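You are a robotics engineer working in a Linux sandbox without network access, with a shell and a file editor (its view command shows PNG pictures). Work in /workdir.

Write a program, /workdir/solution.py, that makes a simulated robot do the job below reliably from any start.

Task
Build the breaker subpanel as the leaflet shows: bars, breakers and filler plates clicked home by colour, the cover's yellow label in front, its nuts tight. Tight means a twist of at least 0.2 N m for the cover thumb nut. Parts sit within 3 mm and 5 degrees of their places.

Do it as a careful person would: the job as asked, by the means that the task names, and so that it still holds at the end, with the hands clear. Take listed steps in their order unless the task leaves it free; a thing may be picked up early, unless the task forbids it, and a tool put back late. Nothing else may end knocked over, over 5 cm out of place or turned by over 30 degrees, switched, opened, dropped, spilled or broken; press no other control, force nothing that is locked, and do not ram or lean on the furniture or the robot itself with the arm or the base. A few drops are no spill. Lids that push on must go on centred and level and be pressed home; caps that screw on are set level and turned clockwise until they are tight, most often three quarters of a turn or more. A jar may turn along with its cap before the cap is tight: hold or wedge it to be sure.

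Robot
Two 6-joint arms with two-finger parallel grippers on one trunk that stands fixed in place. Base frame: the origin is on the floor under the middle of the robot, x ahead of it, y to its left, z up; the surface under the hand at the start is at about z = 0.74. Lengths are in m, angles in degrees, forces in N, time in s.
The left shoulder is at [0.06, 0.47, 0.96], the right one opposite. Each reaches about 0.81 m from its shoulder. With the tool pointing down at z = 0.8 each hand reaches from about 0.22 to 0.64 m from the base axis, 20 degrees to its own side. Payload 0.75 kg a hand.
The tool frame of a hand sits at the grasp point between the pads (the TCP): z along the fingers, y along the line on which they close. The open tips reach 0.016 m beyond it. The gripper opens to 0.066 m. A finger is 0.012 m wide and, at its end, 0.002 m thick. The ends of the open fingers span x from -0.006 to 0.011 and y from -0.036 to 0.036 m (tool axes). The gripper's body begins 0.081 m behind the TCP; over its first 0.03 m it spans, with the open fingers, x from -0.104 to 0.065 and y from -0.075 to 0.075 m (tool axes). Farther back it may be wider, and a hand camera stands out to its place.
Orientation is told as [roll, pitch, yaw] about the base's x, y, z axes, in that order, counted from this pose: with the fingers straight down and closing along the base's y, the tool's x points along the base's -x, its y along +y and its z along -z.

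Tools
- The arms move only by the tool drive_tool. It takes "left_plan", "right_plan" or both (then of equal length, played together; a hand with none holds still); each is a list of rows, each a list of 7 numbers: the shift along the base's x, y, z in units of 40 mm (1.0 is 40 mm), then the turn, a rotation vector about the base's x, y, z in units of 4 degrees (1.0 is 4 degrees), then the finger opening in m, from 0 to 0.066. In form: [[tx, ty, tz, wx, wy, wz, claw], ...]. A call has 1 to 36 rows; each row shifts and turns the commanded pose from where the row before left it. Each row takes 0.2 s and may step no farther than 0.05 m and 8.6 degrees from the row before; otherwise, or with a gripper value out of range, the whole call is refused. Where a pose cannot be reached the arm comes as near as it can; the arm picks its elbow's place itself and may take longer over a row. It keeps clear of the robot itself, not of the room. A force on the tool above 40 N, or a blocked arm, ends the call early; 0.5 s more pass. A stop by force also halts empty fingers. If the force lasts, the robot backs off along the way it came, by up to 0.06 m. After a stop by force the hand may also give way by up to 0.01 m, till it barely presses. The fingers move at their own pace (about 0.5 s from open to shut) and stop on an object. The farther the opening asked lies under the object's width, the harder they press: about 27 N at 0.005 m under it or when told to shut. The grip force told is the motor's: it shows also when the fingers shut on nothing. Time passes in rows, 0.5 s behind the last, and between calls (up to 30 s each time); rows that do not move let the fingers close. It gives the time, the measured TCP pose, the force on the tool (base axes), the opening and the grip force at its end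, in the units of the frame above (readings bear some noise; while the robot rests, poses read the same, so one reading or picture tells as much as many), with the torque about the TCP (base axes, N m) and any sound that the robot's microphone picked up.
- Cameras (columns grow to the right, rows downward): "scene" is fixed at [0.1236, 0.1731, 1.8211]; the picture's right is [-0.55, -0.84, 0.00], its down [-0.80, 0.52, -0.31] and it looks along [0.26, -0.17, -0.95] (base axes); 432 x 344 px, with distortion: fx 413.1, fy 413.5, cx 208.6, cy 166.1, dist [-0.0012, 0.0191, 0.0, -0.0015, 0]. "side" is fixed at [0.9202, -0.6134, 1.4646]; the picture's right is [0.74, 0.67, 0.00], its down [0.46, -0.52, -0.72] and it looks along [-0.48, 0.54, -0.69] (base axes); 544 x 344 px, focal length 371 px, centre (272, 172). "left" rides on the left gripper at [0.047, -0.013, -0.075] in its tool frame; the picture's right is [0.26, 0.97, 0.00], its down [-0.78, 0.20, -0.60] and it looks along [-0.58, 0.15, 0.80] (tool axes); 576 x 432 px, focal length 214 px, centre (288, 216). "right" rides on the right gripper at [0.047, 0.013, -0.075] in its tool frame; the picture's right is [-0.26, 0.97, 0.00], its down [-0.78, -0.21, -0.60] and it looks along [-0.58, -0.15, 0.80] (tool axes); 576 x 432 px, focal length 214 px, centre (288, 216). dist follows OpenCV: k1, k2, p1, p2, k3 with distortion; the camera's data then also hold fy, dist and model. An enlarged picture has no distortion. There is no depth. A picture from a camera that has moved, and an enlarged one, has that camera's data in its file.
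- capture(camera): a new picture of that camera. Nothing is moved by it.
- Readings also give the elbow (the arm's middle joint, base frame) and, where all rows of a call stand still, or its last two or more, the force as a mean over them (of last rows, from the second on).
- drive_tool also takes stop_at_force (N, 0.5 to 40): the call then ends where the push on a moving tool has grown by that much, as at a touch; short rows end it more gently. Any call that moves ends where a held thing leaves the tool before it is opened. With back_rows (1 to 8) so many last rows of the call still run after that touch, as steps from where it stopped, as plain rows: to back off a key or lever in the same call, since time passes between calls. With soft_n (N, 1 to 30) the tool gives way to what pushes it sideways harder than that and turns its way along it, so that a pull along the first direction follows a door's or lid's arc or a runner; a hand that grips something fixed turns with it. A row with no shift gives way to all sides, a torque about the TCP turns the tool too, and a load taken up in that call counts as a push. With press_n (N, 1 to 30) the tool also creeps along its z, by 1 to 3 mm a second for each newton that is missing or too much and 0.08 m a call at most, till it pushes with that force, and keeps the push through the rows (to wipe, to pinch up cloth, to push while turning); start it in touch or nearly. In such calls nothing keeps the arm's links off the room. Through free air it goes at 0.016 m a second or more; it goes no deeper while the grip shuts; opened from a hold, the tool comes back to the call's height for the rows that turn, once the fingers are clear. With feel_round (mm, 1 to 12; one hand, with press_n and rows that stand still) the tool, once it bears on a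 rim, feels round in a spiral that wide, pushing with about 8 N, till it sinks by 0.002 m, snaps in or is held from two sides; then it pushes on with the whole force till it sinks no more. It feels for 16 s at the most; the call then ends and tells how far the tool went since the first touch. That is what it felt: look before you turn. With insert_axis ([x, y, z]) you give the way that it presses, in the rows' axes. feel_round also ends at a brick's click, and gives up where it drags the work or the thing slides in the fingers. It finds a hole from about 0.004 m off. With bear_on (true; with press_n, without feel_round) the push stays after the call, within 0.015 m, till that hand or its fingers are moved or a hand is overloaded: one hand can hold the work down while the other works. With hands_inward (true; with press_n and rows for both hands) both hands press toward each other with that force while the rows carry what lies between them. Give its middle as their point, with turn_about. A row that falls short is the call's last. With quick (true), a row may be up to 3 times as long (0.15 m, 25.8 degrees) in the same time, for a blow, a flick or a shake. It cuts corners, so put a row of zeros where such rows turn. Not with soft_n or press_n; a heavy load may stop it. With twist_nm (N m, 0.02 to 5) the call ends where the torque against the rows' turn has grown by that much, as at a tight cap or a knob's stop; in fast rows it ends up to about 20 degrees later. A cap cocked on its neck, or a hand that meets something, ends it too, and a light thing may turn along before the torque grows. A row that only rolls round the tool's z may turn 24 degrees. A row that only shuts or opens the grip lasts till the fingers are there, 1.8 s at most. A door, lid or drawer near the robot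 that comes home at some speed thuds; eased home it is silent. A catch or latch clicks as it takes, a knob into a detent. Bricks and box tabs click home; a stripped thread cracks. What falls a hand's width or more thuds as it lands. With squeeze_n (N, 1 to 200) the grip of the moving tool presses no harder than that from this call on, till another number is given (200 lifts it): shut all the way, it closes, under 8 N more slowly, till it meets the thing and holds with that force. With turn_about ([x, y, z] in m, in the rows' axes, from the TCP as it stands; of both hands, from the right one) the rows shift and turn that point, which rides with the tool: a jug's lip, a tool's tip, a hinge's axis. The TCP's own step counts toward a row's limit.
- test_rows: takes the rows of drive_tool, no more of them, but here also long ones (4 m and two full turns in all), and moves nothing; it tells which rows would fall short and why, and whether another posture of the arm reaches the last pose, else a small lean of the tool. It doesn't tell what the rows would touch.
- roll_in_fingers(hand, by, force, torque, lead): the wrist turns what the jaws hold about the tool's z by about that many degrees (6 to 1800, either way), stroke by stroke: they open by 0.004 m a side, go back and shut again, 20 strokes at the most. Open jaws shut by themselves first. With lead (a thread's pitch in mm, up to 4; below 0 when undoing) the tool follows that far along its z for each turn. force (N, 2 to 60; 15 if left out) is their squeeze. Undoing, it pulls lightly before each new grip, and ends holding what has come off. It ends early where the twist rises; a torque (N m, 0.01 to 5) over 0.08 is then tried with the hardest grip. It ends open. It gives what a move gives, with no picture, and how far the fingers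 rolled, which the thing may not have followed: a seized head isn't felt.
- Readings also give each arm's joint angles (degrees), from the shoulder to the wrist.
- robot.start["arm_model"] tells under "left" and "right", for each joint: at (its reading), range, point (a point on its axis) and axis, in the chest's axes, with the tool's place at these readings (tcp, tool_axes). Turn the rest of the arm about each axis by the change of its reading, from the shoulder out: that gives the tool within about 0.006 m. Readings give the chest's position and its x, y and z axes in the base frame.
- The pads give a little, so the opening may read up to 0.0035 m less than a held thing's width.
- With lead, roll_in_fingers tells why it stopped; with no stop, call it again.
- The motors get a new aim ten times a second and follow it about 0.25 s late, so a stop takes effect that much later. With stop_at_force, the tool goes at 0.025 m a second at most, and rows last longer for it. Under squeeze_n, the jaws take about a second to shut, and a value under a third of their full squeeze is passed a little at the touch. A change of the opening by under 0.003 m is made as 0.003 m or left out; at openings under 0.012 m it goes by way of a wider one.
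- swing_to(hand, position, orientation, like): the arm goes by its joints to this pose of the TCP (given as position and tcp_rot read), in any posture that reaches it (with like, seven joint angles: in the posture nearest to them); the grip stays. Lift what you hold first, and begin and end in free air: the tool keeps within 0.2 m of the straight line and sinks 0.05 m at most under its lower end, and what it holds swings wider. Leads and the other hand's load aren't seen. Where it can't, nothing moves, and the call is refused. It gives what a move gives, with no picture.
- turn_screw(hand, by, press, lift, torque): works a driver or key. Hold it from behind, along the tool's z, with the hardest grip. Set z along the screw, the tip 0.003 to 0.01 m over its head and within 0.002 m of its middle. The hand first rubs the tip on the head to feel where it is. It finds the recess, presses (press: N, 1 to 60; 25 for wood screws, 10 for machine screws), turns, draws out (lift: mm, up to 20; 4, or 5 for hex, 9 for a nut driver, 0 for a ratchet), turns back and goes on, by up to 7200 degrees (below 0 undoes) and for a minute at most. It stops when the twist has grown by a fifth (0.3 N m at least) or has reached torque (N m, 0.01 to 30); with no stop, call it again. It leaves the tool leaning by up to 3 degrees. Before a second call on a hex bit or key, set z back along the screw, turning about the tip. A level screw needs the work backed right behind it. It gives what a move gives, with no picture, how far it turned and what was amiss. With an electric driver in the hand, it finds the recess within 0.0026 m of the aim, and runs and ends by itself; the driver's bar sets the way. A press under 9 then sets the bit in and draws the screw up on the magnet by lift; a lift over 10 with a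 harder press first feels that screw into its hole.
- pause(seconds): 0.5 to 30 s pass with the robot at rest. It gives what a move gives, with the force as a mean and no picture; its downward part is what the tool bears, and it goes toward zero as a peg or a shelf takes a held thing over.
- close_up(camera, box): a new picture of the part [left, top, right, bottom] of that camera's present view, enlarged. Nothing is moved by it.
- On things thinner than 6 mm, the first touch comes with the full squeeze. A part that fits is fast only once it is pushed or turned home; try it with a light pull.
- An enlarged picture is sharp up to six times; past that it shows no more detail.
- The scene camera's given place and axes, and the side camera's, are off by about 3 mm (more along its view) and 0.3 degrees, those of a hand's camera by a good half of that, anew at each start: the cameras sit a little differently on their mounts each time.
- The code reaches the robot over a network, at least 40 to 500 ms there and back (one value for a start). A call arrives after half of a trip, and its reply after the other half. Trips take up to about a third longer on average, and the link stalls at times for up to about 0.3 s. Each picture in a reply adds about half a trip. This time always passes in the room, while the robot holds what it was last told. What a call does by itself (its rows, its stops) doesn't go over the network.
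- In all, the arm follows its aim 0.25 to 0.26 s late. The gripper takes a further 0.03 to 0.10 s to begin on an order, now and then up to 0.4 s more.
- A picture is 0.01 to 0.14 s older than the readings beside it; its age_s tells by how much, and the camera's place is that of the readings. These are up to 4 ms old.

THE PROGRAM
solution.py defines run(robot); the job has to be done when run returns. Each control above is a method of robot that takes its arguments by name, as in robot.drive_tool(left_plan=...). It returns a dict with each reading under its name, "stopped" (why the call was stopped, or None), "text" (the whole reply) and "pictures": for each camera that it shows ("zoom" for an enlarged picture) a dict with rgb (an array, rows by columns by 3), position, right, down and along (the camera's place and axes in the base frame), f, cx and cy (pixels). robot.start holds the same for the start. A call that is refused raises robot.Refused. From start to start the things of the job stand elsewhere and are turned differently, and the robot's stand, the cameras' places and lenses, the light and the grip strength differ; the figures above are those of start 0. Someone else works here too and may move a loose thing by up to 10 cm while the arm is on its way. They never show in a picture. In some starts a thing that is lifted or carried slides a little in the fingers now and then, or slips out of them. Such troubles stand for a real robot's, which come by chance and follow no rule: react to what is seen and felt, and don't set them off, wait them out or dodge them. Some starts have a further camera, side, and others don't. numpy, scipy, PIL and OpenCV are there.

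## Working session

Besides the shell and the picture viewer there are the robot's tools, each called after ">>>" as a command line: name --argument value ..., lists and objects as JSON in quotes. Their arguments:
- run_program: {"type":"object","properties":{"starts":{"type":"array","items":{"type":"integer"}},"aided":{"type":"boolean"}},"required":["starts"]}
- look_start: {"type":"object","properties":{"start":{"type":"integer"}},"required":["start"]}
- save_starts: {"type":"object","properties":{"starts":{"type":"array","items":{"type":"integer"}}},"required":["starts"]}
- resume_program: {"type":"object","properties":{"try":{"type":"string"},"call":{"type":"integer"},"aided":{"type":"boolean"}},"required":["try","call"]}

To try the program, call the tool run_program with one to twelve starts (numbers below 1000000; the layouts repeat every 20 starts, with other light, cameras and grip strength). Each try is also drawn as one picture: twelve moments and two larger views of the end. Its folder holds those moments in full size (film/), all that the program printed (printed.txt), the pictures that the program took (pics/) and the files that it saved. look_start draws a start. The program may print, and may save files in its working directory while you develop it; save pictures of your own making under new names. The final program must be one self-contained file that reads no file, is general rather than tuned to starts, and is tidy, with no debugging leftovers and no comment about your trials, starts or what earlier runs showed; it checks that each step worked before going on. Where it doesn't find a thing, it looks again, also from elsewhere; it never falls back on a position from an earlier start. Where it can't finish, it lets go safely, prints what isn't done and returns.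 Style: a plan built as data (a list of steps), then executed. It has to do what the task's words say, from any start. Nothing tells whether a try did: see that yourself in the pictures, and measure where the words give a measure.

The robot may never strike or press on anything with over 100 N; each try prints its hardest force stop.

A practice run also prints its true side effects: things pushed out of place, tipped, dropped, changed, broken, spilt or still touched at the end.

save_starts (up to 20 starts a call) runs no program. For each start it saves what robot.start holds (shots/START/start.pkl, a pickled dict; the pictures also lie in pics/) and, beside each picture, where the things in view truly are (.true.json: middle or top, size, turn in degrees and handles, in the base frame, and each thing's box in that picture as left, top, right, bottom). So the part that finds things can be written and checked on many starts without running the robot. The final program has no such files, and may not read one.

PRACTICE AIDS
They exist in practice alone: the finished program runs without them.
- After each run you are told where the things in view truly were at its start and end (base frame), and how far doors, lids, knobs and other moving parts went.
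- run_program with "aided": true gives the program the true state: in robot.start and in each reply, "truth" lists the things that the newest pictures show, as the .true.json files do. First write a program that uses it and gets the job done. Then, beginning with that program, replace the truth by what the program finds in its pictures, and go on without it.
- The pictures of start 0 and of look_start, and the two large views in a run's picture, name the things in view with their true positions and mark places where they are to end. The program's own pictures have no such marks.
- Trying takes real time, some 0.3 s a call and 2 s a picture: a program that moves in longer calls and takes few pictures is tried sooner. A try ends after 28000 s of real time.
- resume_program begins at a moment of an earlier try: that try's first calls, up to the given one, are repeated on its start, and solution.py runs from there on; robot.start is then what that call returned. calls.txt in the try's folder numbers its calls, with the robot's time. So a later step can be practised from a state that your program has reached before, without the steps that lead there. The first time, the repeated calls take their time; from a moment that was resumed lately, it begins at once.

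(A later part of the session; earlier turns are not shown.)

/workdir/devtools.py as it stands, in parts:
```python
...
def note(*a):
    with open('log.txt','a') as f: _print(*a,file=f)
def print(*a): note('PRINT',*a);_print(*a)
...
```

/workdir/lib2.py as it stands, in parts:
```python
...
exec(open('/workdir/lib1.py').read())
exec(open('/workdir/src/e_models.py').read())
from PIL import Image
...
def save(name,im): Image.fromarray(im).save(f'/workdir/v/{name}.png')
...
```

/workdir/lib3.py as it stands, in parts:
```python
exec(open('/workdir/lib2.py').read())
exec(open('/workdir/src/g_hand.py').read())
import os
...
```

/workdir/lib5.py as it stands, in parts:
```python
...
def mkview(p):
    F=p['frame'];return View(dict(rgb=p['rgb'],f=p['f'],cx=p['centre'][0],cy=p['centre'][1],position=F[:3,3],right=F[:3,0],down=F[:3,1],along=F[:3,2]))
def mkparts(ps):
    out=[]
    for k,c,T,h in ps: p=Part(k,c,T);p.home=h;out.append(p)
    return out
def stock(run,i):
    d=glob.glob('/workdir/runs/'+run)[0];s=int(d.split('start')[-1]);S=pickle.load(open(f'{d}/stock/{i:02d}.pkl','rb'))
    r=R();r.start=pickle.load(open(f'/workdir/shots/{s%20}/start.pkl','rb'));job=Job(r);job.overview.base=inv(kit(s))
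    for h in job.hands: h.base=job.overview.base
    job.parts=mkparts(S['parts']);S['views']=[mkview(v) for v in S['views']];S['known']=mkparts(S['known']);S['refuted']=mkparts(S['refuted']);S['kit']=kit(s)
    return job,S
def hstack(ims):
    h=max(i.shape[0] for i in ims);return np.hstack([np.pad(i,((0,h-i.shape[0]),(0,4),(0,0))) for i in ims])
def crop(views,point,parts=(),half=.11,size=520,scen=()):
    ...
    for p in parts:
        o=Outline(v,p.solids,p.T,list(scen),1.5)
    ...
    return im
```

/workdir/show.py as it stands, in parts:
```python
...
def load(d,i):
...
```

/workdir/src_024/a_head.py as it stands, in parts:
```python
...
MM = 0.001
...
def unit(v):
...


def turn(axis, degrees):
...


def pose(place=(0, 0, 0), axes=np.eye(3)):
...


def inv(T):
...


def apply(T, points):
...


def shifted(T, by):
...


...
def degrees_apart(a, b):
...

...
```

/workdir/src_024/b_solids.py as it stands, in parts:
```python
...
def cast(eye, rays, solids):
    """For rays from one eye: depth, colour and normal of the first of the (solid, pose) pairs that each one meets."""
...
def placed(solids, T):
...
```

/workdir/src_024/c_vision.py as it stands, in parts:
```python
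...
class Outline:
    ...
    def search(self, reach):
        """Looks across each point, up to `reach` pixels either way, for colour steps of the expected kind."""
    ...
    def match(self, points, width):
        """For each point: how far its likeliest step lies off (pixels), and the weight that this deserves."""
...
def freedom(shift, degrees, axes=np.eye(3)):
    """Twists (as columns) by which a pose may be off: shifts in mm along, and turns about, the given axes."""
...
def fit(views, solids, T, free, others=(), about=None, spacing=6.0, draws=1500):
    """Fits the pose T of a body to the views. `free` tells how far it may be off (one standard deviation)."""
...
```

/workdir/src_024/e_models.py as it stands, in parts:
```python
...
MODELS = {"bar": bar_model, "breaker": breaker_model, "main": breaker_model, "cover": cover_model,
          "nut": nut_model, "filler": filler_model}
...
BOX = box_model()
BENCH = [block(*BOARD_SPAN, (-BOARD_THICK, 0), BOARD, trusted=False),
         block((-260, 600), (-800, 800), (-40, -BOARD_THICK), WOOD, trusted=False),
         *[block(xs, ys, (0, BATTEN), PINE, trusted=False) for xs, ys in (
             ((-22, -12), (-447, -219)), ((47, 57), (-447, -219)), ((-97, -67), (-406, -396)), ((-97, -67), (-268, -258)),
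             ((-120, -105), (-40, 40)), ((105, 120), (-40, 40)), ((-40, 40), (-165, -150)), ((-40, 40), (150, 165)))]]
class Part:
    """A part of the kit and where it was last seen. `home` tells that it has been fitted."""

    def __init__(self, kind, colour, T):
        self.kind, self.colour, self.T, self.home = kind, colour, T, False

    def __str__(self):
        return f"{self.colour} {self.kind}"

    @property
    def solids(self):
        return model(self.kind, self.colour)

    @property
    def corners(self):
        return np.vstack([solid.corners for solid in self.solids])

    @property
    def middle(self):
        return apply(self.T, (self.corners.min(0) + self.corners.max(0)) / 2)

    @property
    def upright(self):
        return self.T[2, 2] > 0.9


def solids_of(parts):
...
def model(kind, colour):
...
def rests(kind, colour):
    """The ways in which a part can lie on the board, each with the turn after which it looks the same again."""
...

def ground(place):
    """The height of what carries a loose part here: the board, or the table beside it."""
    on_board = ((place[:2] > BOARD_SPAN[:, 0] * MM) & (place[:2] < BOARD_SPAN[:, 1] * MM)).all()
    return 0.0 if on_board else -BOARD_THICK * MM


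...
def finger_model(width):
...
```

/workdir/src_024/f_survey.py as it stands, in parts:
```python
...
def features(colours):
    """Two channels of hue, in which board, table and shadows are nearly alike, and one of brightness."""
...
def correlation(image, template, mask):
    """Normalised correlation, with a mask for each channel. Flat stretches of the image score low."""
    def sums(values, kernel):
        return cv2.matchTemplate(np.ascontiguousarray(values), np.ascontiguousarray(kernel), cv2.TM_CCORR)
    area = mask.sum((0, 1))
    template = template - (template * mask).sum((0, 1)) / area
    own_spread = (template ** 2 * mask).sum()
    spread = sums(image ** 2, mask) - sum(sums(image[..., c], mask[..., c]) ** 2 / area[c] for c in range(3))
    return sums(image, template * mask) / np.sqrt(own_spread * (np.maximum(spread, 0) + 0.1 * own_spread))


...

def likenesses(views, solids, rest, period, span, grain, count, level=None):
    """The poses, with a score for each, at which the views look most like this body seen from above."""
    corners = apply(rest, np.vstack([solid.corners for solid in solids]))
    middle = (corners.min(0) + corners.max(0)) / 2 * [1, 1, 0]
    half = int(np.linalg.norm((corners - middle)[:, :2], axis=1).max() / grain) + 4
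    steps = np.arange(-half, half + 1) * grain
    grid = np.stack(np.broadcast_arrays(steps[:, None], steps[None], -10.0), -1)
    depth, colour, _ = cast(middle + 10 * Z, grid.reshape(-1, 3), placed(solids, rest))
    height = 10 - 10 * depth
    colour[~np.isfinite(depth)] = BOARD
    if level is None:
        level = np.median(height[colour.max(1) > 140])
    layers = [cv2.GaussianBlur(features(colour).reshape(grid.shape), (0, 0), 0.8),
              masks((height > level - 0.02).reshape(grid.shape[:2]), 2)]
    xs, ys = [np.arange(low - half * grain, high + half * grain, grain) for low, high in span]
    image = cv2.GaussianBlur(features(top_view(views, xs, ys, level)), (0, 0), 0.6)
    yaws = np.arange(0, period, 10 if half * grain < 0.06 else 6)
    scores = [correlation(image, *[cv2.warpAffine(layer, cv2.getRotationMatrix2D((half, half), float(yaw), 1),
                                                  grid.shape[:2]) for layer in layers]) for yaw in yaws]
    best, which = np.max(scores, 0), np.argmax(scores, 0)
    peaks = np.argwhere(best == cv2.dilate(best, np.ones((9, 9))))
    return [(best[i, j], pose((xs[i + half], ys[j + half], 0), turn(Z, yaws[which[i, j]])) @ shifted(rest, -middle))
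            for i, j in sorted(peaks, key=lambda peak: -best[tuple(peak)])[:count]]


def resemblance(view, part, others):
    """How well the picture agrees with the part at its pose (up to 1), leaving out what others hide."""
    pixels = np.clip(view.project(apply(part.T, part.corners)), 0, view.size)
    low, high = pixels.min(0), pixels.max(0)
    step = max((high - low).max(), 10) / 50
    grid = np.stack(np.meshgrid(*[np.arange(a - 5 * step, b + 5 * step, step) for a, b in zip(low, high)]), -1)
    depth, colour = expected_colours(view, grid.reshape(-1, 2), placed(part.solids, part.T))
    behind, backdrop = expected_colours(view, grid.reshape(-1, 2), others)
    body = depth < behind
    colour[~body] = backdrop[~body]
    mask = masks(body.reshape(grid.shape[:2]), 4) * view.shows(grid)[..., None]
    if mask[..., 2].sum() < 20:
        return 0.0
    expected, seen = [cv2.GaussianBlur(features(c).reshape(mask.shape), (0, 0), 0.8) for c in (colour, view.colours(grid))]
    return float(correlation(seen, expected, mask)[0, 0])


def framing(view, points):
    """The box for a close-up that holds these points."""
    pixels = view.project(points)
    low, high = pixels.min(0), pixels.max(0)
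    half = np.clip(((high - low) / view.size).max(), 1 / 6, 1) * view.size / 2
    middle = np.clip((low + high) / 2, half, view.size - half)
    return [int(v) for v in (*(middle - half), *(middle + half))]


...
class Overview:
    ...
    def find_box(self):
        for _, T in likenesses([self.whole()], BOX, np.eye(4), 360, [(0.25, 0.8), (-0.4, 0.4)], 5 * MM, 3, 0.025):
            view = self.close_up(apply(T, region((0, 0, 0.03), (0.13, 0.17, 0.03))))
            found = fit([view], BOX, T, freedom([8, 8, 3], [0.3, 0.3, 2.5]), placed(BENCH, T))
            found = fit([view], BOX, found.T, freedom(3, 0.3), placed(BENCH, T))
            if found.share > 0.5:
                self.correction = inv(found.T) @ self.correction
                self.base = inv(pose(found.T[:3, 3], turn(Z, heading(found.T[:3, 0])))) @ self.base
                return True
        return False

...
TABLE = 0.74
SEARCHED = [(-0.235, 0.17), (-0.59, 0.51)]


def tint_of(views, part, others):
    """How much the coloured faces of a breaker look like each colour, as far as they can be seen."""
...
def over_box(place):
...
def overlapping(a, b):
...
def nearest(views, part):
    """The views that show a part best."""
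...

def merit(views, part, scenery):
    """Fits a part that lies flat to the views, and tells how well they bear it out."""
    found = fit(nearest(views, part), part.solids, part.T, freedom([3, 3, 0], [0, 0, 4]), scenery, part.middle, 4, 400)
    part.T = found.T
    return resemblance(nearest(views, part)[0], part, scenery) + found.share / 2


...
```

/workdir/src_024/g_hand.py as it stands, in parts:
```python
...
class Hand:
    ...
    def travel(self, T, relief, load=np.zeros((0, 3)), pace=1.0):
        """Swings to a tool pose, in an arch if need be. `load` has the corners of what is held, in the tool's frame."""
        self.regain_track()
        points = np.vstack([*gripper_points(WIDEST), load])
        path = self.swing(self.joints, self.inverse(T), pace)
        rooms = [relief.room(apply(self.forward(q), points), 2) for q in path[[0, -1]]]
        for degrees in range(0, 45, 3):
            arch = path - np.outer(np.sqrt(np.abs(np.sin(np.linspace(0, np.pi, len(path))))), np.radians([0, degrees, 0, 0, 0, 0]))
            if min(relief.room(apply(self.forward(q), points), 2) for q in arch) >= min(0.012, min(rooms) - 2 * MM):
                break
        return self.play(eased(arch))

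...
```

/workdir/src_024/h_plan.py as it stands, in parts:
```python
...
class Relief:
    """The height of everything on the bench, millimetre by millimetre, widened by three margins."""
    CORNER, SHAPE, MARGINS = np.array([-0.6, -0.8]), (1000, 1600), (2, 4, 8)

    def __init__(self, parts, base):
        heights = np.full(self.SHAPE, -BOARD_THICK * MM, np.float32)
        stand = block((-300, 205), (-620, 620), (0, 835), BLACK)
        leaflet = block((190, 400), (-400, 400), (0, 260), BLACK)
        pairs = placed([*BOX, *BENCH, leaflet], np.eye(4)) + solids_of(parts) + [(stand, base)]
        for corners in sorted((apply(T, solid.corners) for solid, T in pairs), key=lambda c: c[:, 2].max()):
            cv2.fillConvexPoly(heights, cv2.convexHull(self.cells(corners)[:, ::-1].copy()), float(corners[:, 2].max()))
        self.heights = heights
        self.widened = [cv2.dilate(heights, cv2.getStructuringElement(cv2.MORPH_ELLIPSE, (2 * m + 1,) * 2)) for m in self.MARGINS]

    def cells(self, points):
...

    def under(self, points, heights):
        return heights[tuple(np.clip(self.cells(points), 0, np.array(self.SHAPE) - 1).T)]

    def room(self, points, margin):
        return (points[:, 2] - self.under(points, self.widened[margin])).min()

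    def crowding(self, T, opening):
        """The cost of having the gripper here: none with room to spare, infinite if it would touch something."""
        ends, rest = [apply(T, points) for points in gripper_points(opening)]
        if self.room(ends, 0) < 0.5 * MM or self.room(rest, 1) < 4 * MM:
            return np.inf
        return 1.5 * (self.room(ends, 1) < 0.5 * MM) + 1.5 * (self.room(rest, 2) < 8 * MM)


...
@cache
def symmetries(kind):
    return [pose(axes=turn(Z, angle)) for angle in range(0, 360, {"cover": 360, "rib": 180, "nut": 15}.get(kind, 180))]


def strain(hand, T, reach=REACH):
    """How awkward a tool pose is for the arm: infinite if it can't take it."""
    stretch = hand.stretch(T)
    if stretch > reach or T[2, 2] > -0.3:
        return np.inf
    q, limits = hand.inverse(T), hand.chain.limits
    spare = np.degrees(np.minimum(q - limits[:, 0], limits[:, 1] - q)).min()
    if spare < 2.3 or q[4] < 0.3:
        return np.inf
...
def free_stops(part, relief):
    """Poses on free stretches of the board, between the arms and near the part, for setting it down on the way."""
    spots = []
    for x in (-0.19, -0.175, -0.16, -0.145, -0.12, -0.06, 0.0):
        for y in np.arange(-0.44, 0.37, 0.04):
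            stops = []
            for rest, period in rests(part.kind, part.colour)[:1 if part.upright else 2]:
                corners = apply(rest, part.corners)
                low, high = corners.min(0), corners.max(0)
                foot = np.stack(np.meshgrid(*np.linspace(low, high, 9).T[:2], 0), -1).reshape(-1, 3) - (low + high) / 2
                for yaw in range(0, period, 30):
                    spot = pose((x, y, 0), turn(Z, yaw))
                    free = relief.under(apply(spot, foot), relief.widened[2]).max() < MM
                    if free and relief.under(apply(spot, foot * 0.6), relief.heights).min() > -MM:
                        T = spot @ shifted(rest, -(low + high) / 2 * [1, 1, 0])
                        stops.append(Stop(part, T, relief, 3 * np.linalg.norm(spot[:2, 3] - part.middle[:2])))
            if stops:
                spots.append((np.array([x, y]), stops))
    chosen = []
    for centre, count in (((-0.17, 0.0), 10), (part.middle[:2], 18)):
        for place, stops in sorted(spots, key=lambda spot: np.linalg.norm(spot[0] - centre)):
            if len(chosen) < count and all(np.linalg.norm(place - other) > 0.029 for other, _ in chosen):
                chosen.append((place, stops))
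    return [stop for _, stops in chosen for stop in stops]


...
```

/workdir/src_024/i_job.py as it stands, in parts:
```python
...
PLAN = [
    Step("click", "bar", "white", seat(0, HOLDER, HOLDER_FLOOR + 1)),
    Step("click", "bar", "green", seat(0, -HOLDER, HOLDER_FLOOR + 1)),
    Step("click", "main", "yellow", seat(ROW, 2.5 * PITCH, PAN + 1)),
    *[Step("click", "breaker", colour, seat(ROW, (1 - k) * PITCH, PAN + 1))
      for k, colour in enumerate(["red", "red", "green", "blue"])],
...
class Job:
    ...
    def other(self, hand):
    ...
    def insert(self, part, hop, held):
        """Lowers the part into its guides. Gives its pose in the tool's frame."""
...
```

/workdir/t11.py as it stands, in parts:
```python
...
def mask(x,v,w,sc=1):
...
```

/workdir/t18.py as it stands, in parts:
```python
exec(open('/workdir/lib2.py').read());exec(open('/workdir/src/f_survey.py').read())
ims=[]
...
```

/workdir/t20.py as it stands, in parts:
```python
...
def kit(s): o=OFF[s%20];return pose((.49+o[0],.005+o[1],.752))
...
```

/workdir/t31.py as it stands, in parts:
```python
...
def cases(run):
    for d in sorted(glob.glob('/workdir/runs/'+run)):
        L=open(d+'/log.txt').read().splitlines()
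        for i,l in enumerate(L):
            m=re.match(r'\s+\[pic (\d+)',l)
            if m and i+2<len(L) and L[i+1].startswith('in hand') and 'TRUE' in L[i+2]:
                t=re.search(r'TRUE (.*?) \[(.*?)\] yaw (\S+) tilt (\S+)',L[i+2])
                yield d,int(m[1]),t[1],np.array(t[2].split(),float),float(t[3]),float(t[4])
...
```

```bash
cd /workdir; python3 - <<'E'
import re
def sub(f,a,b,n=1):
    s=open(f).read();assert s.count(a)>=1,(f,a);assert n==0 or s.count(a)==n,(f,a,s.count(a));open(f,'w').write(s.replace(a,b))
f='src/e_models.py'
sub(f,'''    """A part of the kit and where it was last seen. `home` tells that it has been fitted."""

    def __init__(self, kind, colour, T):
        self.kind, self.colour, self.T, self.home = kind, colour, T, False
''','''    """A part of the kit and where it was last seen: `home` if it is fitted, `tumbled` if it isn't flat on the bench."""

    def __init__(self, kind, colour, T, tumbled=False):
        self.kind, self.colour, self.T, self.tumbled, self.home = kind, colour, T, tumbled, False
''')
sub(f,'''def ground(place):''','''@cache
def symmetries(kind):
    return [pose(axes=turn(Z, angle)) for angle in range(0, 360, {"cover": 360, "nut": 15}.get(kind, 180))]


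def aspects(kind):
    """Orientations that show a part from all its sides."""
    return [pose(axes=turn(X, tilt) @ turn(Z, yaw)) for tilt in np.arange(0, 100 if kind == "cover" else 181, 22.5)
            for yaw in np.arange(0, 360 / len(symmetries(kind)), 22.6 / max(np.sin(np.radians(tilt)), 0.01))]


def ground(place):''')
f='src/h_plan.py'
sub(f,'''@cache
def symmetries(kind):
    return [pose(axes=turn(Z, angle)) for angle in range(0, 360, {"cover": 360, "rib": 180, "nut": 15}.get(kind, 180))]


''','')
sub(f,'''+ solids_of(parts) + [(stand, base)]''','''+ solids_of(p for p in parts if not p.tumbled) + [(stand, base)]''')
sub(f,'''        self.heights = heights
''','''        for part in (part for part in parts if part.tumbled):
            cells, eye = self.cells(apply(part.T, part.corners)), part.middle * [1, 1, 0] + 10 * Z
            cells = np.stack(np.meshgrid(*map(np.arange, cells.min(0), cells.max(0))), -1).reshape(-1, 2)
            depth = cast(eye, np.insert(cells * MM + self.CORNER, 2, 0, axis=1) - eye, placed(part.solids, part.T))[0]
            heights[tuple(cells.T)] = np.maximum(heights[tuple(cells.T)], 10 - 10 * depth)
        self.heights = heights
''')
f='src/f_survey.py'
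s=open(f).read()
i=s.index('def merit(')
s=s[:i]+'''def merit(views, part, scenery, free):
    """Fits a part to the views, and tells how well they bear it out."""
    found = fit(nearest(views, part), part.solids, part.T, free, scenery, part.middle, 4, 1000 if part.tumbled else 400)
    part.T = found.T
    return resemblance(nearest(views, part)[0], part, scenery) + found.share / 2


def still_there(views, part, parts):
    scenery = placed(BOX + BENCH, np.eye(4)) + solids_of(other for other in parts if other is not part)
    return merit(views, part, scenery, FLAT) > 0.95


def flat_sightings(views, kind, colour, count):
    """Where the views look like this part, standing or lying on the bench."""
    parts = [Part(kind, colour, T) for rest, period in rests(kind, colour)
             for score, T in likenesses(views, model(kind, colour), rest, period, SEARCHED, count) if score > 0.4]
    return [Part(kind, colour, shifted(part.T, Z * ground(part.middle))) for part in parts if not over_box(part.middle)]


def tumbled_sightings(views, kind, colour, place, known, relief):
    """Where the views look like this part near a place, any way up and resting on whatever is there."""
    eye, place = views[0].eye, np.append(place[:2], 0.03)
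    frame = pose(place, Rotation.align_vectors([eye - place], [Z])[0].as_matrix())
    squared = [copy(view) for view in views]
    for view in squared:
        view.frame = inv(frame) @ view.frame
    centred = pose(-Part(kind, colour, np.eye(4)).middle)
    found = [sighting for aspect in aspects(kind) for sighting in likenesses(
        squared, model(kind, colour), aspect @ centred, 360, [(-NEAR, NEAR)] * 2, 4, 0.0, 1.0)]
    parts = []
    for _, T in sorted(found, key=lambda sighting: -sighting[0]):
        part = Part(kind, colour, frame @ T, True)
        ray = unit(part.middle - eye)
        if (len(parts) < 24 and sum(np.linalg.norm(np.cross(other.middle - eye, ray)) < 0.012 for other in parts) < 6
                and all(np.linalg.norm(np.cross(other.middle - eye, ray)) > 0.008 for other in known)):
            points = part.middle + (apply(part.T, part.corners) - part.middle) * [0.75, 0.75, 1]
            clear = [d for d in np.arange(-0.15, 0.1, MM) if relief.room(points + d * ray) > 0]
            parts += [Part(kind, colour, shifted(part.T, d * ray), True) for d in clear[-1:]]
    return parts


def accept(views, sightings, wanted, known, refuted, least):
    """Takes the best sightings of wanted kinds, the clear ones first: they may explain or partly hide the others."""
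    parts = []

    def welcome(part):
        room = sum(kind == part.kind for kind, _ in wanted) > sum(other.kind == part.kind for other in parts)
        return room and not any(overlapping(part, other) for other in known + parts)

    while True:
        scenery, count, scores = placed(BOX + BENCH, np.eye(4)) + solids_of(known + parts), len(parts), {}
        for part in filter(welcome, sightings):
            doubts = sum(other.kind == part.kind and np.linalg.norm(other.middle - part.middle) < 0.008 for other in refuted)
            scores[part] = merit(views, part, scenery, ANY_WAY if part.tumbled else FLAT) - 0.1 * (doubts + part.tumbled)
        sightings = sorted((part for part in scores if scores[part] > 0.5), key=lambda part: -scores[part])
        for part in sightings:
            if scores[part] > (CLEAR if len(parts) > count else least) and welcome(part):
                parts.append(part)
                if part.tumbled or scores[part] < CLEAR: note("   accept", part, "T" * part.tumbled, "%.2f" % scores[part], part.middle / MM, "tilt %.0f" % degrees_apart(part.T[:3, 2], Z))  #dev
        if len(parts) == count:
            return parts


def lacking(wanted, parts):
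    return list((Counter(wanted) - Counter((part.kind, part.colour) for part in parts)).elements())


def tell_colours(views, parts, wanted, known):
    """Shares out the wanted colours among the breakers by the tint of their toggles."""
    breakers, colours = [part for part in parts if part.kind == "breaker"], [c for k, c in wanted if k == "breaker"]
    scenery = placed(BOX + BENCH, np.eye(4)) + solids_of(known)
    tints = [tint_of(views, part, scenery + solids_of(p for p in parts if p is not part)) for part in breakers]
    if breakers:
        for i, j in zip(*linear_sum_assignment([[-tint[colour] for colour in colours] for tint in tints])):
            breakers[i].colour = colours[j]
    return parts


def survey(views, kit, known, refuted, places, base):
    """Finds the kit's parts that aren't known: flat on the bench, or tumbled near the (kind, place) pairs given."""
    wanted = lacking(kit, known)
    sightings = [part for sort in sorted(set(wanted)) for part in flat_sightings(views, *sort, 4 + kit.count(sort))]
    clear = tell_colours(views, accept(views, sightings, wanted, known, refuted, CLEAR), wanted, known)
    relief = Relief(known + clear, base)
    for kind, colour in sorted(set(lacking(wanted, clear))):
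        for place in (place for sought, place in places if sought == kind):
            sightings += tumbled_sightings(views, kind, colour, place, known + clear, relief)
    others = accept(views, sightings, lacking(wanted, clear), known + clear, refuted, 0.85)
    return tell_colours(views, clear + others, wanted, known)
'''
open(f,'w').write(s)
sub(f,'''def likenesses(views, solids, rest, period, span, grain, count, level=None):
    """The poses, with a score for each, at which the views look most like this body seen from above."""
    corners = apply(rest, np.vstack([solid.corners for solid in solids]))
''','''def likenesses(views, solids, rest, period, span, count, level=None, layer=0.02):
    """The poses, with a score for each, at which the views look most like this body's top layer seen from above."""
    corners = apply(rest, np.vstack([solid.corners for solid in solids]))
    grain = np.clip(np.ptp(corners, axis=0).max() / 65, 2 * MM, 5 * MM)
''')
sub(f,'height > level - 0.02','height > level - layer')
sub(f,'''[cv2.warpAffine(layer, cv2.getRotationMatrix2D((half, half), float(yaw), 1),
                                                  grid.shape[:2]) for layer in layers])''','''[cv2.warpAffine(sheet, cv2.getRotationMatrix2D((half, half), float(yaw), 1),
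                                                  grid.shape[:2]) for sheet in sheets])''')
sub(f,'    layers = [cv2','    sheets = [cv2')
sub(f,'(-0.4, 0.4)], 5 * MM, 3, 0.025)','(-0.4, 0.4)], 3, 0.025)')
sub(f,'''SEARCHED = [(-0.235, 0.17), (-0.59, 0.51)]
''','''SEARCHED, NEAR, CLEAR = [(-0.235, 0.17), (-0.59, 0.51)], 0.08, 1.1
FLAT, ANY_WAY = freedom([3, 3, 0], [0, 0, 4]), freedom([3, 3, 4], 8)
''')
sub(f,'''    """How well the picture agrees with the part at its pose (up to 1), leaving out what others hide."""''','''    """How well the picture agrees with the part at its pose (up to 1); not at all if it does as well without it."""''')
sub(f,'''    expected, seen = [cv2.GaussianBlur(features(c).reshape(mask.shape), (0, 0), 0.8) for c in (colour, view.colours(grid))]
    return float(correlation(seen, expected, mask)[0, 0])''','''    seen, *expected = [cv2.GaussianBlur(features(c).reshape(mask.shape), (0, 0), 0.8)
                       for c in (view.colours(grid), colour, backdrop)]
    with_it, without = [float(correlation(seen, template, mask)[0, 0]) for template in expected]
    return with_it * (with_it > without)''')
sub(f,'''np.sqrt(own_spread * (np.maximum(spread, 0) + 0.1 * own_spread))''','''np.sqrt(own_spread * (np.maximum(spread, 0) + 0.1 * own_spread) + 1e-6)''')
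f='src/h_plan.py'
sub(f,'''        self.heights = heights
        self.widened = [cv2.dilate(heights, cv2.getStructuringElement(cv2.MORPH_ELLIPSE, (2 * m + 1,) * 2)) for m in self.MARGINS]
''','''        self.heights = {m: cv2.dilate(heights, cv2.getStructuringElement(cv2.MORPH_ELLIPSE, (2 * m + 1,) * 2))
                        for m in self.MARGINS}
''')
sub(f,'widened by three margins','widened by margins of some millimetres')
sub(f,'(1000, 1600), (2, 4, 8)','(1000, 1600), (0, 2, 4, 8)')
sub(f,'''    def under(self, points, heights):
        return heights[tuple(np.clip(self.cells(points), 0, np.array(self.SHAPE) - 1).T)]

    def room(self, points, margin):
        return (points[:, 2] - self.under(points, self.widened[margin])).min()
''','''    def under(self, points, margin=0):
        return self.heights[margin][tuple(np.clip(self.cells(points), 0, np.array(self.SHAPE) - 1).T)]

    def room(self, points, margin=0):
        return (points[:, 2] - self.under(points, margin)).min()
''')
sub(f,'self.room(ends, 0) < 0.5 * MM or self.room(rest, 1) < 4 * MM','self.room(ends, 2) < 0.5 * MM or self.room(rest, 4) < 4 * MM')
sub(f,'1.5 * (self.room(ends, 1) < 0.5 * MM) + 1.5 * (self.room(rest, 2) < 8 * MM)','1.5 * (self.room(ends, 4) < 0.5 * MM) + 1.5 * (self.room(rest, 8) < 8 * MM)')
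sub(f,'relief.under(apply(spot, foot), relief.widened[2])','relief.under(apply(spot, foot), 8)')
sub(f,'relief.under(apply(spot, foot * 0.6), relief.heights)','relief.under(apply(spot, foot * 0.6))')
sub('src/g_hand.py','points), 2) for q','points), 8) for q',2)
E
cat > t33.py <<'E'
exec(open('/workdir/lib5.py').read());note=print
KIT=[(s.kind,s.colour) for s in PLAN if s.action!='tighten']
def test(run,i,places=None,half=.11):
    job,S=stock(run,i);t=time.time()
    prev=mkparts(pickle.load(open(glob.glob('/workdir/runs/'+run)[0]+'/stock/%02d.pkl'%max(i-1,0),'rb'))['parts'])
    places=[(p.kind,p.middle) for p in S['refuted'][-1:]] if places is None else places
    new=survey(S['views'],KIT,S['known'],[],places,job.overview.base)
    print(run,i,'missing',len(S['missing']),S['missing'][:3],'found',len(new),'%.0f s'%(time.time()-t))
    for p in new[-3:]:
        tt=min(S['truth'],key=lambda t:np.linalg.norm(t['centre']-S['kit'][:3,3]-p.middle)) if S['truth'] else None
        print('  ',p,p.tumbled,p.middle/MM,'tilt %.0f'%degrees_apart(p.T[:3,2],Z),*((tt['name'],(tt['centre']-S['kit'][:3,3])/MM,tt['tilt']) if tt else ()))
    return crop(S['views'],places[0][1]*[1,1,0]+Z*.03 if places else new[-1].middle,new,half=half,scen=solids_of(S['known']))
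if __name__=='__main__':
    ims=[test('024*start102',2),test('024*start101',int(sys.argv[1]),half=.05),test('024*start110',0)]
    Image.fromarray(hstack(ims)).save('v/m.png')
E
grep -n "stock \|PRINT" runs/024*start101/log.txt | head -8; python3 t33.py 1
```

```text
1:[stock 0 t 6]
20:PRINT white bar: it is not where it was; looking again
22:[stock 1 t 69]
629:PRINT silver nut: it has not stayed on its stud; looking again
631:[stock 2 t 1511]
689:PRINT silver nut: it does not go in; looking again
691:[stock 3 t 1511]
754:PRINT silver nut: it does not go in; looking again
   accept blue breaker T 1.12 [-44.0 276.7  27.9] tilt 41
   accept red breaker T 1.18 [-42.1 238.7  32.9] tilt 10
024*start102 2 missing 2 [('breaker', 'red'), ('breaker', 'blue')] found 2 36 s
   blue breaker True [-44.0 276.7  27.9] tilt 41 fifteen amp breaker [-44.0 275.0  33.0] 41
   red breaker True [-42.1 238.7  32.9] tilt 10 twenty amp breaker [-42.0 238.0  36.0] 10
024*start101 1 missing 1 [('bar', 'white')] found 1 3 s
   white bar False [-193.3  127.0    6.0] tilt 90 neutral bar [-194.0  127.0    6.0] 90
024*start110 0 missing 20 [('bar', 'white'), ('bar', 'green'), ('main', 'yellow')] found 18 23 s
   green breaker False [ 70.0 245.1  34.1] tilt 0 thirty amp breaker [ 70.0 245.0  34.0] 0
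   blue breaker False [ 48.5 360.8  12.3] tilt 90 fifteen amp breaker [ 48.0 360.0  12.0] 90
   green breaker False [-145.5  373.3   12.3] tilt 90 thirty amp breaker [-146.0  373.0   12.0] 90
```

```bash
cd /workdir; cat > t34.py <<'E'
exec(open('/workdir/t33.py').read().split("if __name__")[0])
import os
for d in sorted(glob.glob('/workdir/runs/024*'))[int(sys.argv[1])::2]:
    run=os.path.basename(d);job,S=stock(run,0);t=time.time()
    new=survey(S['views'],KIT,[],[],[],job.overview.base)
    err=[min((np.linalg.norm(t['centre']-S['kit'][:3,3]-p.middle),t['name']) for t in S['truth']) for p in new if p.kind in('breaker','main','bar')] if S['truth'] else [(0,'')]
    cols={'red':'twenty','blue':'fifteen','green':'thirty'}
    bad=[str(p) for p,e in zip([p for p in new if p.kind in('breaker','main','bar')],err) if p.kind=='breaker' and cols[p.colour] not in e[1]]
    print(run,len(new),lacking(KIT,new),'maxerr %.1f'%(max(err)[0]/MM),bad,'%.0f s'%(time.time()-t))
E
(python3 t34.py 0 > o1.txt & python3 t34.py 1 > o2.txt; wait); cat o1.txt o2.txt
```

```text
024_start101 18 [('bar', 'white'), ('bar', 'green')] maxerr 0.9 [] 23 s
   accept green breaker  1.09 [ 52.2 239.3  12.3] tilt 90
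024_start104 18 [('bar', 'white'), ('bar', 'green')] maxerr 0.9 [] 23 s
024_start107 20 [] maxerr 0.7 [] 22 s
024_start110 18 [('bar', 'white'), ('bar', 'green')] maxerr 1.2 [] 24 s
   accept blue breaker  1.09 [ 61.3 192.1  12.3] tilt 90
024_start113 20 [('bar', 'green')] maxerr 97.2 [] 24 s
   accept white bar  0.97 [-167.6  100.6    6.0] tilt 90
024_start117 19 [('bar', 'green')] maxerr 3.2 [] 23 s
   accept green breaker  1.06 [ 51.4 232.5  12.3] tilt 90
024_start102 18 [('bar', 'white'), ('bar', 'green')] maxerr 0.8 [] 24 s
   accept green breaker  1.07 [ 69.9 245.1  34.1] tilt 0
   accept white bar  1.01 [-186.9   98.1    6.0] tilt 90
024_start105 20 [('bar', 'green')] maxerr 97.7 [] 25 s
   accept green breaker  1.05 [ 58.1 244.1  12.3] tilt 90
024_start108 19 [('bar', 'green')] maxerr 76.9 [] 25 s
   accept blue breaker  1.03 [ 58.3 369.3  12.3] tilt 90
   accept white bar  0.98 [-167.0   99.7    6.0] tilt 90
024_start112 20 [] maxerr 3.6 [] 23 s
024_start115 19 [('bar', 'green')] maxerr 0.5 [] 23 s
   accept blue breaker  1.06 [-63.8 200.0  12.3] tilt 90
024_start119 20 [] maxerr 1.3 [] 22 s
```

```bash
cd /workdir; cat > t35.py <<'E'
exec(open('/workdir/t33.py').read().split("if __name__")[0])
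src=open('src/f_survey.py').read();src=src[src.index('def resemblance'):src.index('def framing')].replace('return with_it * (with_it > without)','return with_it,without').replace('def resemblance','def res2');exec(src)
for run in ('024*101','024*113','024*107'):
    job,S=stock(run,0);ims=[]
    for p in job.parts:
        if p.kind!='breaker' or not p.upright:
            sc=placed(BOX+BENCH,np.eye(4))+solids_of(q for q in job.parts if q is not p)
            print(run,p,p.upright,np.round(res2(nearest(S['views'],p)[0],p,sc),2).tolist(),'%.2f'%merit(S['views'],p,sc,FLAT))
E
python3 t35.py
```

```text
024*101 silver nut True [0.86, -11.18] 1.32
024*101 silver nut True [0.85, -10.75] 1.30
024*101 steel cover True [0.85, 0.25] 1.30
024*101 silver nut True [0.85, -11.75] 1.30
024*101 silver nut True [0.84, -11.6] 1.30
024*101 white bar False [0.83, 4.3] 0.46
024*101 yellow main True [0.91, 0.01] 1.26
024*101 orange filler True [0.89, -4.58] 1.23
024*101 orange filler True [0.9, -4.82] 1.23
024*101 green bar True [0.87, 2.55] 0.29
024*101 red breaker False [0.82, 0.01] 1.11
024*113 steel cover True [0.88, 0.31] 1.33
024*113 yellow main True [0.91, -3.54] 1.29
024*113 white bar False [0.84, 0.22] 1.28
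024*113 silver nut True [0.81, -12.1] 1.26
024*113 silver nut True [0.81, -11.73] 1.26
024*113 silver nut True [0.79, -12.18] 1.24
024*113 silver nut True [0.8, -11.93] 1.24
024*113 orange filler True [0.89, -0.34] 1.23
024*113 green bar True [0.87, 3.95] 0.36
024*113 orange filler True [0.89, -4.37] 1.18
024*113 blue breaker False [0.81, 0.15] 1.09
024*107 steel cover True [0.87, 0.28] 1.33
024*107 silver nut True [0.82, -10.88] 1.31
024*107 silver nut True [0.8, -11.53] 1.29
024*107 yellow main True [0.9, -4.03] 1.27
024*107 silver nut True [0.8, -11.75] 1.27
024*107 silver nut True [0.81, -11.77] 1.27
024*107 orange filler True [0.9, -3.11] 1.26
024*107 orange filler True [0.89, -4.63] 1.26
024*107 white bar False [0.78, 0.28] 1.20
024*107 green bar False [0.85, 0.06] 1.19
```

```bash
cd /workdir; python3 - <<'E'
f='src/f_survey.py';s=open(f).read()
s=s.replace(" + 0.1 * own_spread) + 1e-6)"," + 0.1 * own_spread))").replace("own_spread = (template ** 2 * mask).sum()","own_spread = ((template ** 2 + 1e-4) * mask).sum()")
open(f,'w').write(s)
E
(python3 t34.py 0 > o1.txt & python3 t34.py 1 > o2.txt; wait); grep -hv accept o1.txt o2.txt; python3 t33.py 2
```

```text
024_start101 20 [] maxerr 1.0 [] 22 s
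024_start104 20 [] maxerr 1.0 [] 22 s
024_start107 20 [] maxerr 0.7 [] 21 s
024_start110 20 [] maxerr 1.2 [] 23 s
024_start113 20 [] maxerr 1.1 [] 23 s
024_start117 20 [] maxerr 1.2 [] 22 s
024_start102 20 [] maxerr 1.1 [] 23 s
024_start105 20 [] maxerr 97.7 [] 24 s
024_start108 20 [] maxerr 1.0 [] 22 s
024_start112 20 [] maxerr 1.3 [] 22 s
024_start115 20 [] maxerr 1.0 [] 22 s
024_start119 20 [] maxerr 1.3 [] 23 s
   accept blue breaker T 1.12 [-44.0 276.7  27.9] tilt 41
   accept red breaker T 1.18 [-42.1 238.7  32.9] tilt 10
024*start102 2 missing 2 [('breaker', 'red'), ('breaker', 'blue')] found 2 36 s
   blue breaker True [-44.0 276.7  27.9] tilt 41 fifteen amp breaker [-44.0 275.0  33.0] 41
   red breaker True [-42.1 238.7  32.9] tilt 10 twenty amp breaker [-42.0 238.0  36.0] 10
   accept silver nut T 1.11 [  94.5 -133.9   63.4] tilt 11
024*start101 2 missing 1 [('nut', 'silver')] found 1 3 s
   silver nut True [  94.5 -133.9   63.4] tilt 11 cover thumb nut [  89.0 -133.0   71.0] 20
024*start110 0 missing 20 [('bar', 'white'), ('bar', 'green'), ('main', 'yellow')] found 20 23 s
   green breaker False [ 70.0 245.1  34.1] tilt 0 thirty amp breaker [ 70.0 245.0  34.0] 0
   blue breaker False [ 48.5 360.8  12.3] tilt 90 fifteen amp breaker [ 48.0 360.0  12.0] 90
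   green breaker False [-145.5  373.3   12.3] tilt 90 thirty amp breaker [-146.0  373.0   12.0] 90
```

View /workdir/v/m.png

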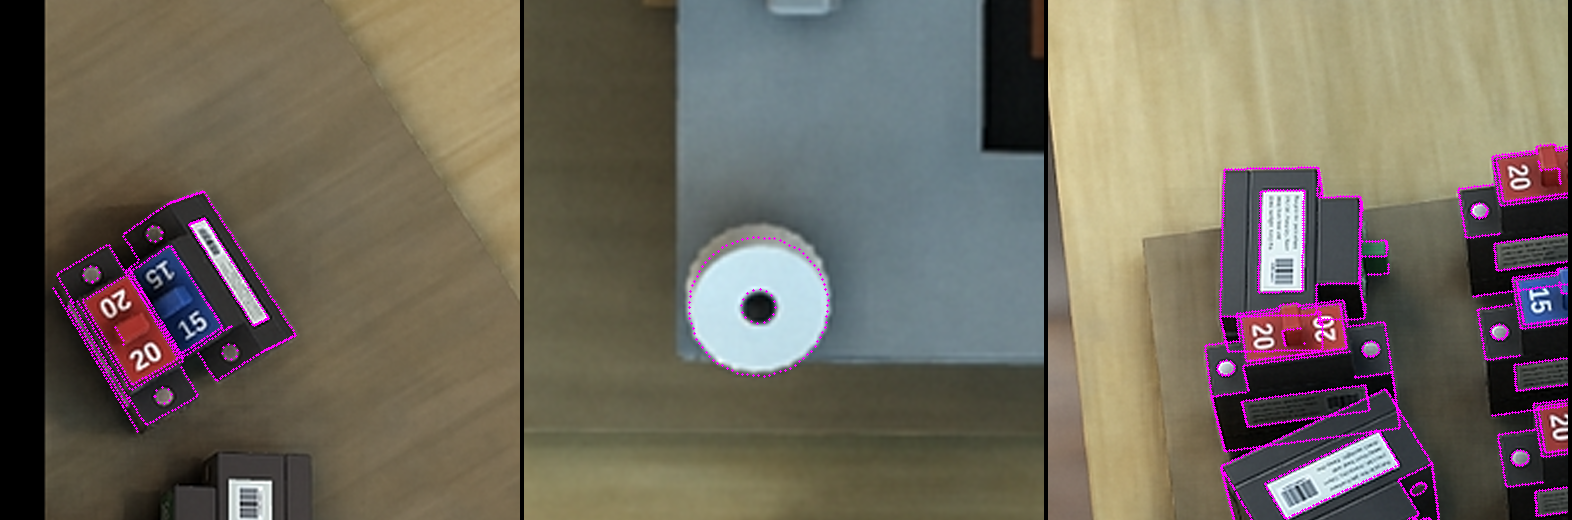

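```bash
cd /workdir; grep -B4 start105 o2.txt; cat > t35.py <<'E'
exec(open('/workdir/t33.py').read().split("if __name__")[0])
job,S=stock('024*105',0)
new=survey(S['views'],KIT,[],[],[],job.overview.base)
for p in new:
    if p.kind=='bar': print(p,p.upright,p.middle/MM)
for p in job.parts:
    if p.kind=='bar': print('old',p,p.upright,p.middle/MM)
print([(t['name'],(t['centre']-S['kit'][:3,3])/MM) for t in S['truth']])
E
python3 t35.py
```

```text
   accept green breaker  1.06 [ 51.4 232.5  12.3] tilt 90
024_start102 20 [] maxerr 1.1 [] 23 s
   accept green breaker  1.07 [ 69.9 245.1  34.1] tilt 0
024_start105 20 [] maxerr 97.7 [] 24 s
   accept green breaker  1.07 [ 69.9 245.1  34.1] tilt 0
green bar False [-156.2  -36.7    6.0]
white bar False [-101.3 -313.5    6.0]
old green bar False [-156.2  -36.7    6.0]
old white bar False [-186.9   98.1    6.0]
[('panel cover', array([  -5.0, -320.0,   21.0])), ('twenty amp breaker', array([-42.0, 245.0,  34.0])), ('twenty amp breaker', array([ 70.0, 305.0,  34.0])), ('thirty amp breaker', array([-172.0,  374.0,   12.0])), ('fifteen amp breaker', array([ 70.0, 185.0,  34.0])), ('fifteen amp breaker', array([ 70.0, 365.0,  34.0])), ('twenty amp breaker', array([-154.0,  305.0,   34.0])), ('fifteen amp breaker', array([-42.0, 305.0,  34.0])), ('thirty amp breaker', array([ 70.0, 245.0,  34.0])), ('twenty amp breaker', array([-42.0, 365.0,  34.0])), ('fifteen amp breaker', array([-42.0, 185.0,  34.0])), ('main breaker', array([-170.0,  236.0,   26.0])), ('neutral bar', array([-186.0,   99.0,    6.0])), ('ground bar', array([-155.0,  -36.0,    6.0])), ('cover thumb nut', array([-173.0, -160.0,    7.0])), ('cover thumb nut', array([-173.0, -218.0,    7.0]))]
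```

```bash
cd /workdir; python3 - <<'E'
f='src/f_survey.py';s=open(f).read()
a=s.index('    while True:\n        scenery, count');b=s.index('def lacking')
s=s[:a]+'''    def score(part):
        doubts = sum(other.kind == part.kind and np.linalg.norm(other.middle - part.middle) < 0.008 for other in refuted)
        scenery = placed(BOX + BENCH, np.eye(4)) + solids_of(known + parts)
        return merit(views, part, scenery, ANY_WAY if part.tumbled else FLAT) - 0.1 * (doubts + part.tumbled)

    while True:
        scores, before = {part: score(part) for part in filter(welcome, sightings)}, len(parts)
        sightings = sorted((part for part in scores if scores[part] > 0.5), key=lambda part: -scores[part])
        for part in sightings:
            needed = CLEAR if len(parts) > before else least
            if scores[part] > needed and welcome(part) and score(part) > needed:
                parts.append(part)
                if part.tumbled or scores[part] < CLEAR: note("   accept", part, "T" * part.tumbled, "%.2f" % scores[part], part.middle / MM, "tilt %.0f" % degrees_apart(part.T[:3, 2], Z))  #dev
        if len(parts) == before:
            return parts


'''+s[b:]
open(f,'w').write(s)
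E
cat >> t35.py <<'E'
ims=[]
for p in [p for p in new+job.parts if p.kind=='bar' and p.colour=='white']+[Part('bar','white',pose((-.1013,-.3135,.006),turn(Z,90)@turn(X,90))@pose(-Z*.009))]:
    for par in ([],job.parts):
        sc=placed(BOX+BENCH,np.eye(4))+solids_of(q for q in par if np.linalg.norm(q.middle-p.middle)>.01)
        print(p.middle/MM,'%.2f'%merit(S['views'],p,sc,FLAT),'%.2f'%resemblance(nearest(S['views'],p)[0],p,sc))
    ims.append(crop(S['views'],p.middle,[p],half=.08))
Image.fromarray(hstack(ims)).save('v/m.png')
E
python3 t35.py | cut -c1-150
```

```text
   accept green breaker  1.07 [ 69.9 245.1  34.1] tilt 0
green bar False [-156.2  -36.8    6.0]
white bar False [-101.3 -313.5    6.0]
old green bar False [-156.2  -36.7    6.0]
old white bar False [-186.9   98.1    6.0]
[('panel cover', array([  -5.0, -320.0,   21.0])), ('twenty amp breaker', array([-42.0, 245.0,  34.0])), ('twenty amp breaker', array([ 70.0, 305.0,  
[-101.3 -313.5    6.0] 0.34 0.09
[-101.1 -313.0    6.0] 1.22 0.87
[-186.9   98.1    6.0] 1.01 0.71
[-186.9   98.1    6.0] 1.01 0.71
[-101.3 -313.5    6.0] 0.34 0.09
[-101.1 -313.0    6.0] 1.22 0.87
```

View /workdir/v/m.png

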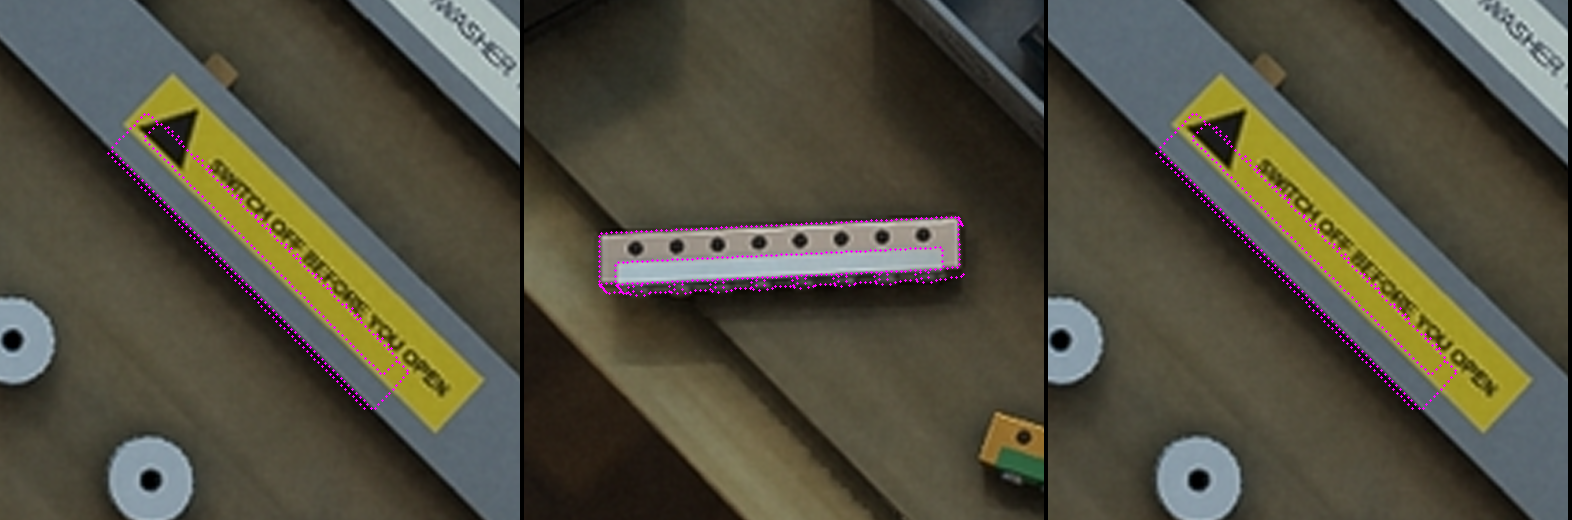

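```bash
cd /workdir; cat > t36.py <<'E'
exec(open('/workdir/lib5.py').read())
import re
src=open('src/f_survey.py').read();src=src[src.index('def resemblance'):src.index('def framing')].replace('return with_it * (with_it > without)','return with_it,without').replace('return 0.0','return 0.0,0.0').replace('def resemblance','def res2');exec(src)
out=[]
for d in sorted(glob.glob('/workdir/runs/024*'))[int(sys.argv[1])::2]:
    L=open(d+'/log.txt').read().splitlines()
    for i,l in enumerate(L[:-1]):
        m=re.match(r'\s+\[pic (\d+)',l)
        if m and L[i+1].startswith('sight'):
            K=pickle.load(open(f'{d}/kept/{int(m[1]):03d}.pkl','rb'));v=mkview(K);parts=mkparts(K['parts']);f=Part(*K['fits'][0])
            p=min((q for q in parts if q.kind==f.kind),key=lambda q:np.linalg.norm(q.middle-f.middle))
            sc=placed(BOX+BENCH,np.eye(4))+placed(finger_model(K['width']),K['tool'])+solids_of(q for q in parts if q is not p)
            out.append((d[-3:],int(m[1]),f.kind,over_box(f.middle),*res2(v,f,sc),float(re.search(r'share (\S+)',L[i+1])[1])))
for k in MODELS:
    for ob in (0,1):
        g=np.array([o[4]-o[5] for o in out if o[2]==k and o[3]==ob]);s=np.array([o[4]+o[6] for o in out if o[2]==k and o[3]==ob])
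        if len(g): print(k,ob,len(g),'gain',np.round(np.sort(g)[:5],2).tolist(),'med %.2f'%np.median(g),'sum',np.round(np.sort(s)[:5],2).tolist())
E
(python3 t36.py 0 > o1.txt & python3 t36.py 1 > o2.txt; wait); cat o1.txt o2.txt
```

```text
bar 0 26 gain [-0.47, -0.42, 0.13, 0.3, 0.3] med 0.67 sum [0.0, 0.09, 1.38, 1.4, 1.4]
bar 1 12 gain [0.15, 0.17, 0.17, 0.19, 0.2] med 0.25 sum [0.93, 1.26, 1.31, 1.35, 1.37]
breaker 0 104 gain [0.47, 0.47, 0.54, 0.57, 0.6] med 0.83 sum [1.41, 1.41, 1.44, 1.45, 1.48]
breaker 1 59 gain [0.45, 0.48, 0.49, 0.49, 0.5] med 0.63 sum [1.32, 1.44, 1.45, 1.47, 1.47]
main 0 10 gain [0.76, 0.77, 0.8, 0.84, 0.86] med 0.87 sum [1.32, 1.43, 1.52, 1.54, 1.57]
main 1 6 gain [0.48, 0.51, 0.52, 0.56, 0.74] med 0.54 sum [1.51, 1.52, 1.62, 1.77, 1.78]
cover 0 6 gain [0.54, 0.63, 0.63, 0.63, 0.65] med 0.63 sum [1.54, 1.58, 1.69, 1.74, 1.77]
cover 1 32 gain [0.14, 0.14, 0.15, 0.15, 0.17] med 0.33 sum [1.42, 1.51, 1.52, 1.54, 1.55]
nut 0 62 gain [0.27, 0.28, 0.34, 0.37, 0.38] med 0.73 sum [1.21, 1.22, 1.23, 1.3, 1.3]
nut 1 90 gain [0.07, 0.14, 0.3, 0.33, 0.34] med 0.56 sum [0.61, 0.64, 0.98, 1.02, 1.16]
filler 0 11 gain [-0.36, 0.56, 0.59, 0.62, 0.67] med 0.68 sum [0.04, 1.51, 1.51, 1.52, 1.53]
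filler 1 10 gain [0.4, 0.45, 0.45, 0.46, 0.47] med 0.48 sum [1.45, 1.49, 1.49, 1.49, 1.5]
bar 0 23 gain [0.22, 0.29, 0.32, 0.36, 0.48] med 0.66 sum [1.31, 1.34, 1.38, 1.4, 1.4]
bar 1 12 gain [0.12, 0.12, 0.14, 0.16, 0.19] med 0.29 sum [1.17, 1.21, 1.23, 1.27, 1.36]
breaker 0 97 gain [-0.64, 0.36, 0.38, 0.4, 0.41] med 0.81 sum [0.2, 1.33, 1.34, 1.37, 1.4]
breaker 1 58 gain [0.44, 0.45, 0.47, 0.5, 0.5] med 0.66 sum [1.45, 1.47, 1.47, 1.51, 1.52]
main 0 13 gain [0.49, 0.53, 0.59, 0.61, 0.82] med 0.83 sum [1.45, 1.5, 1.55, 1.56, 1.57]
main 1 6 gain [0.5, 0.5, 0.54, 0.55, 0.71] med 0.54 sum [1.52, 1.6, 1.63, 1.71, 1.76]
cover 0 5 gain [0.48, 0.61, 0.66, 0.71, 0.73] med 0.66 sum [1.54, 1.68, 1.69, 1.71, 1.77]
cover 1 29 gain [0.13, 0.14, 0.15, 0.15, 0.17] med 0.30 sum [1.43, 1.47, 1.47, 1.49, 1.52]
nut 0 36 gain [0.03, 0.18, 0.68, 0.68, 0.72] med 0.80 sum [-0.04, 0.03, 1.51, 1.56, 1.61]
nut 1 82 gain [0.31, 0.37, 0.38, 0.38, 0.38] med 0.52 sum [0.96, 1.07, 1.14, 1.24, 1.24]
filler 0 16 gain [0.38, 0.5, 0.5, 0.6, 0.61] med 0.72 sum [1.43, 1.5, 1.51, 1.56, 1.58]
filler 1 10 gain [0.45, 0.45, 0.46, 0.48, 0.51] med 0.52 sum [1.22, 1.4, 1.42, 1.42, 1.43]
```

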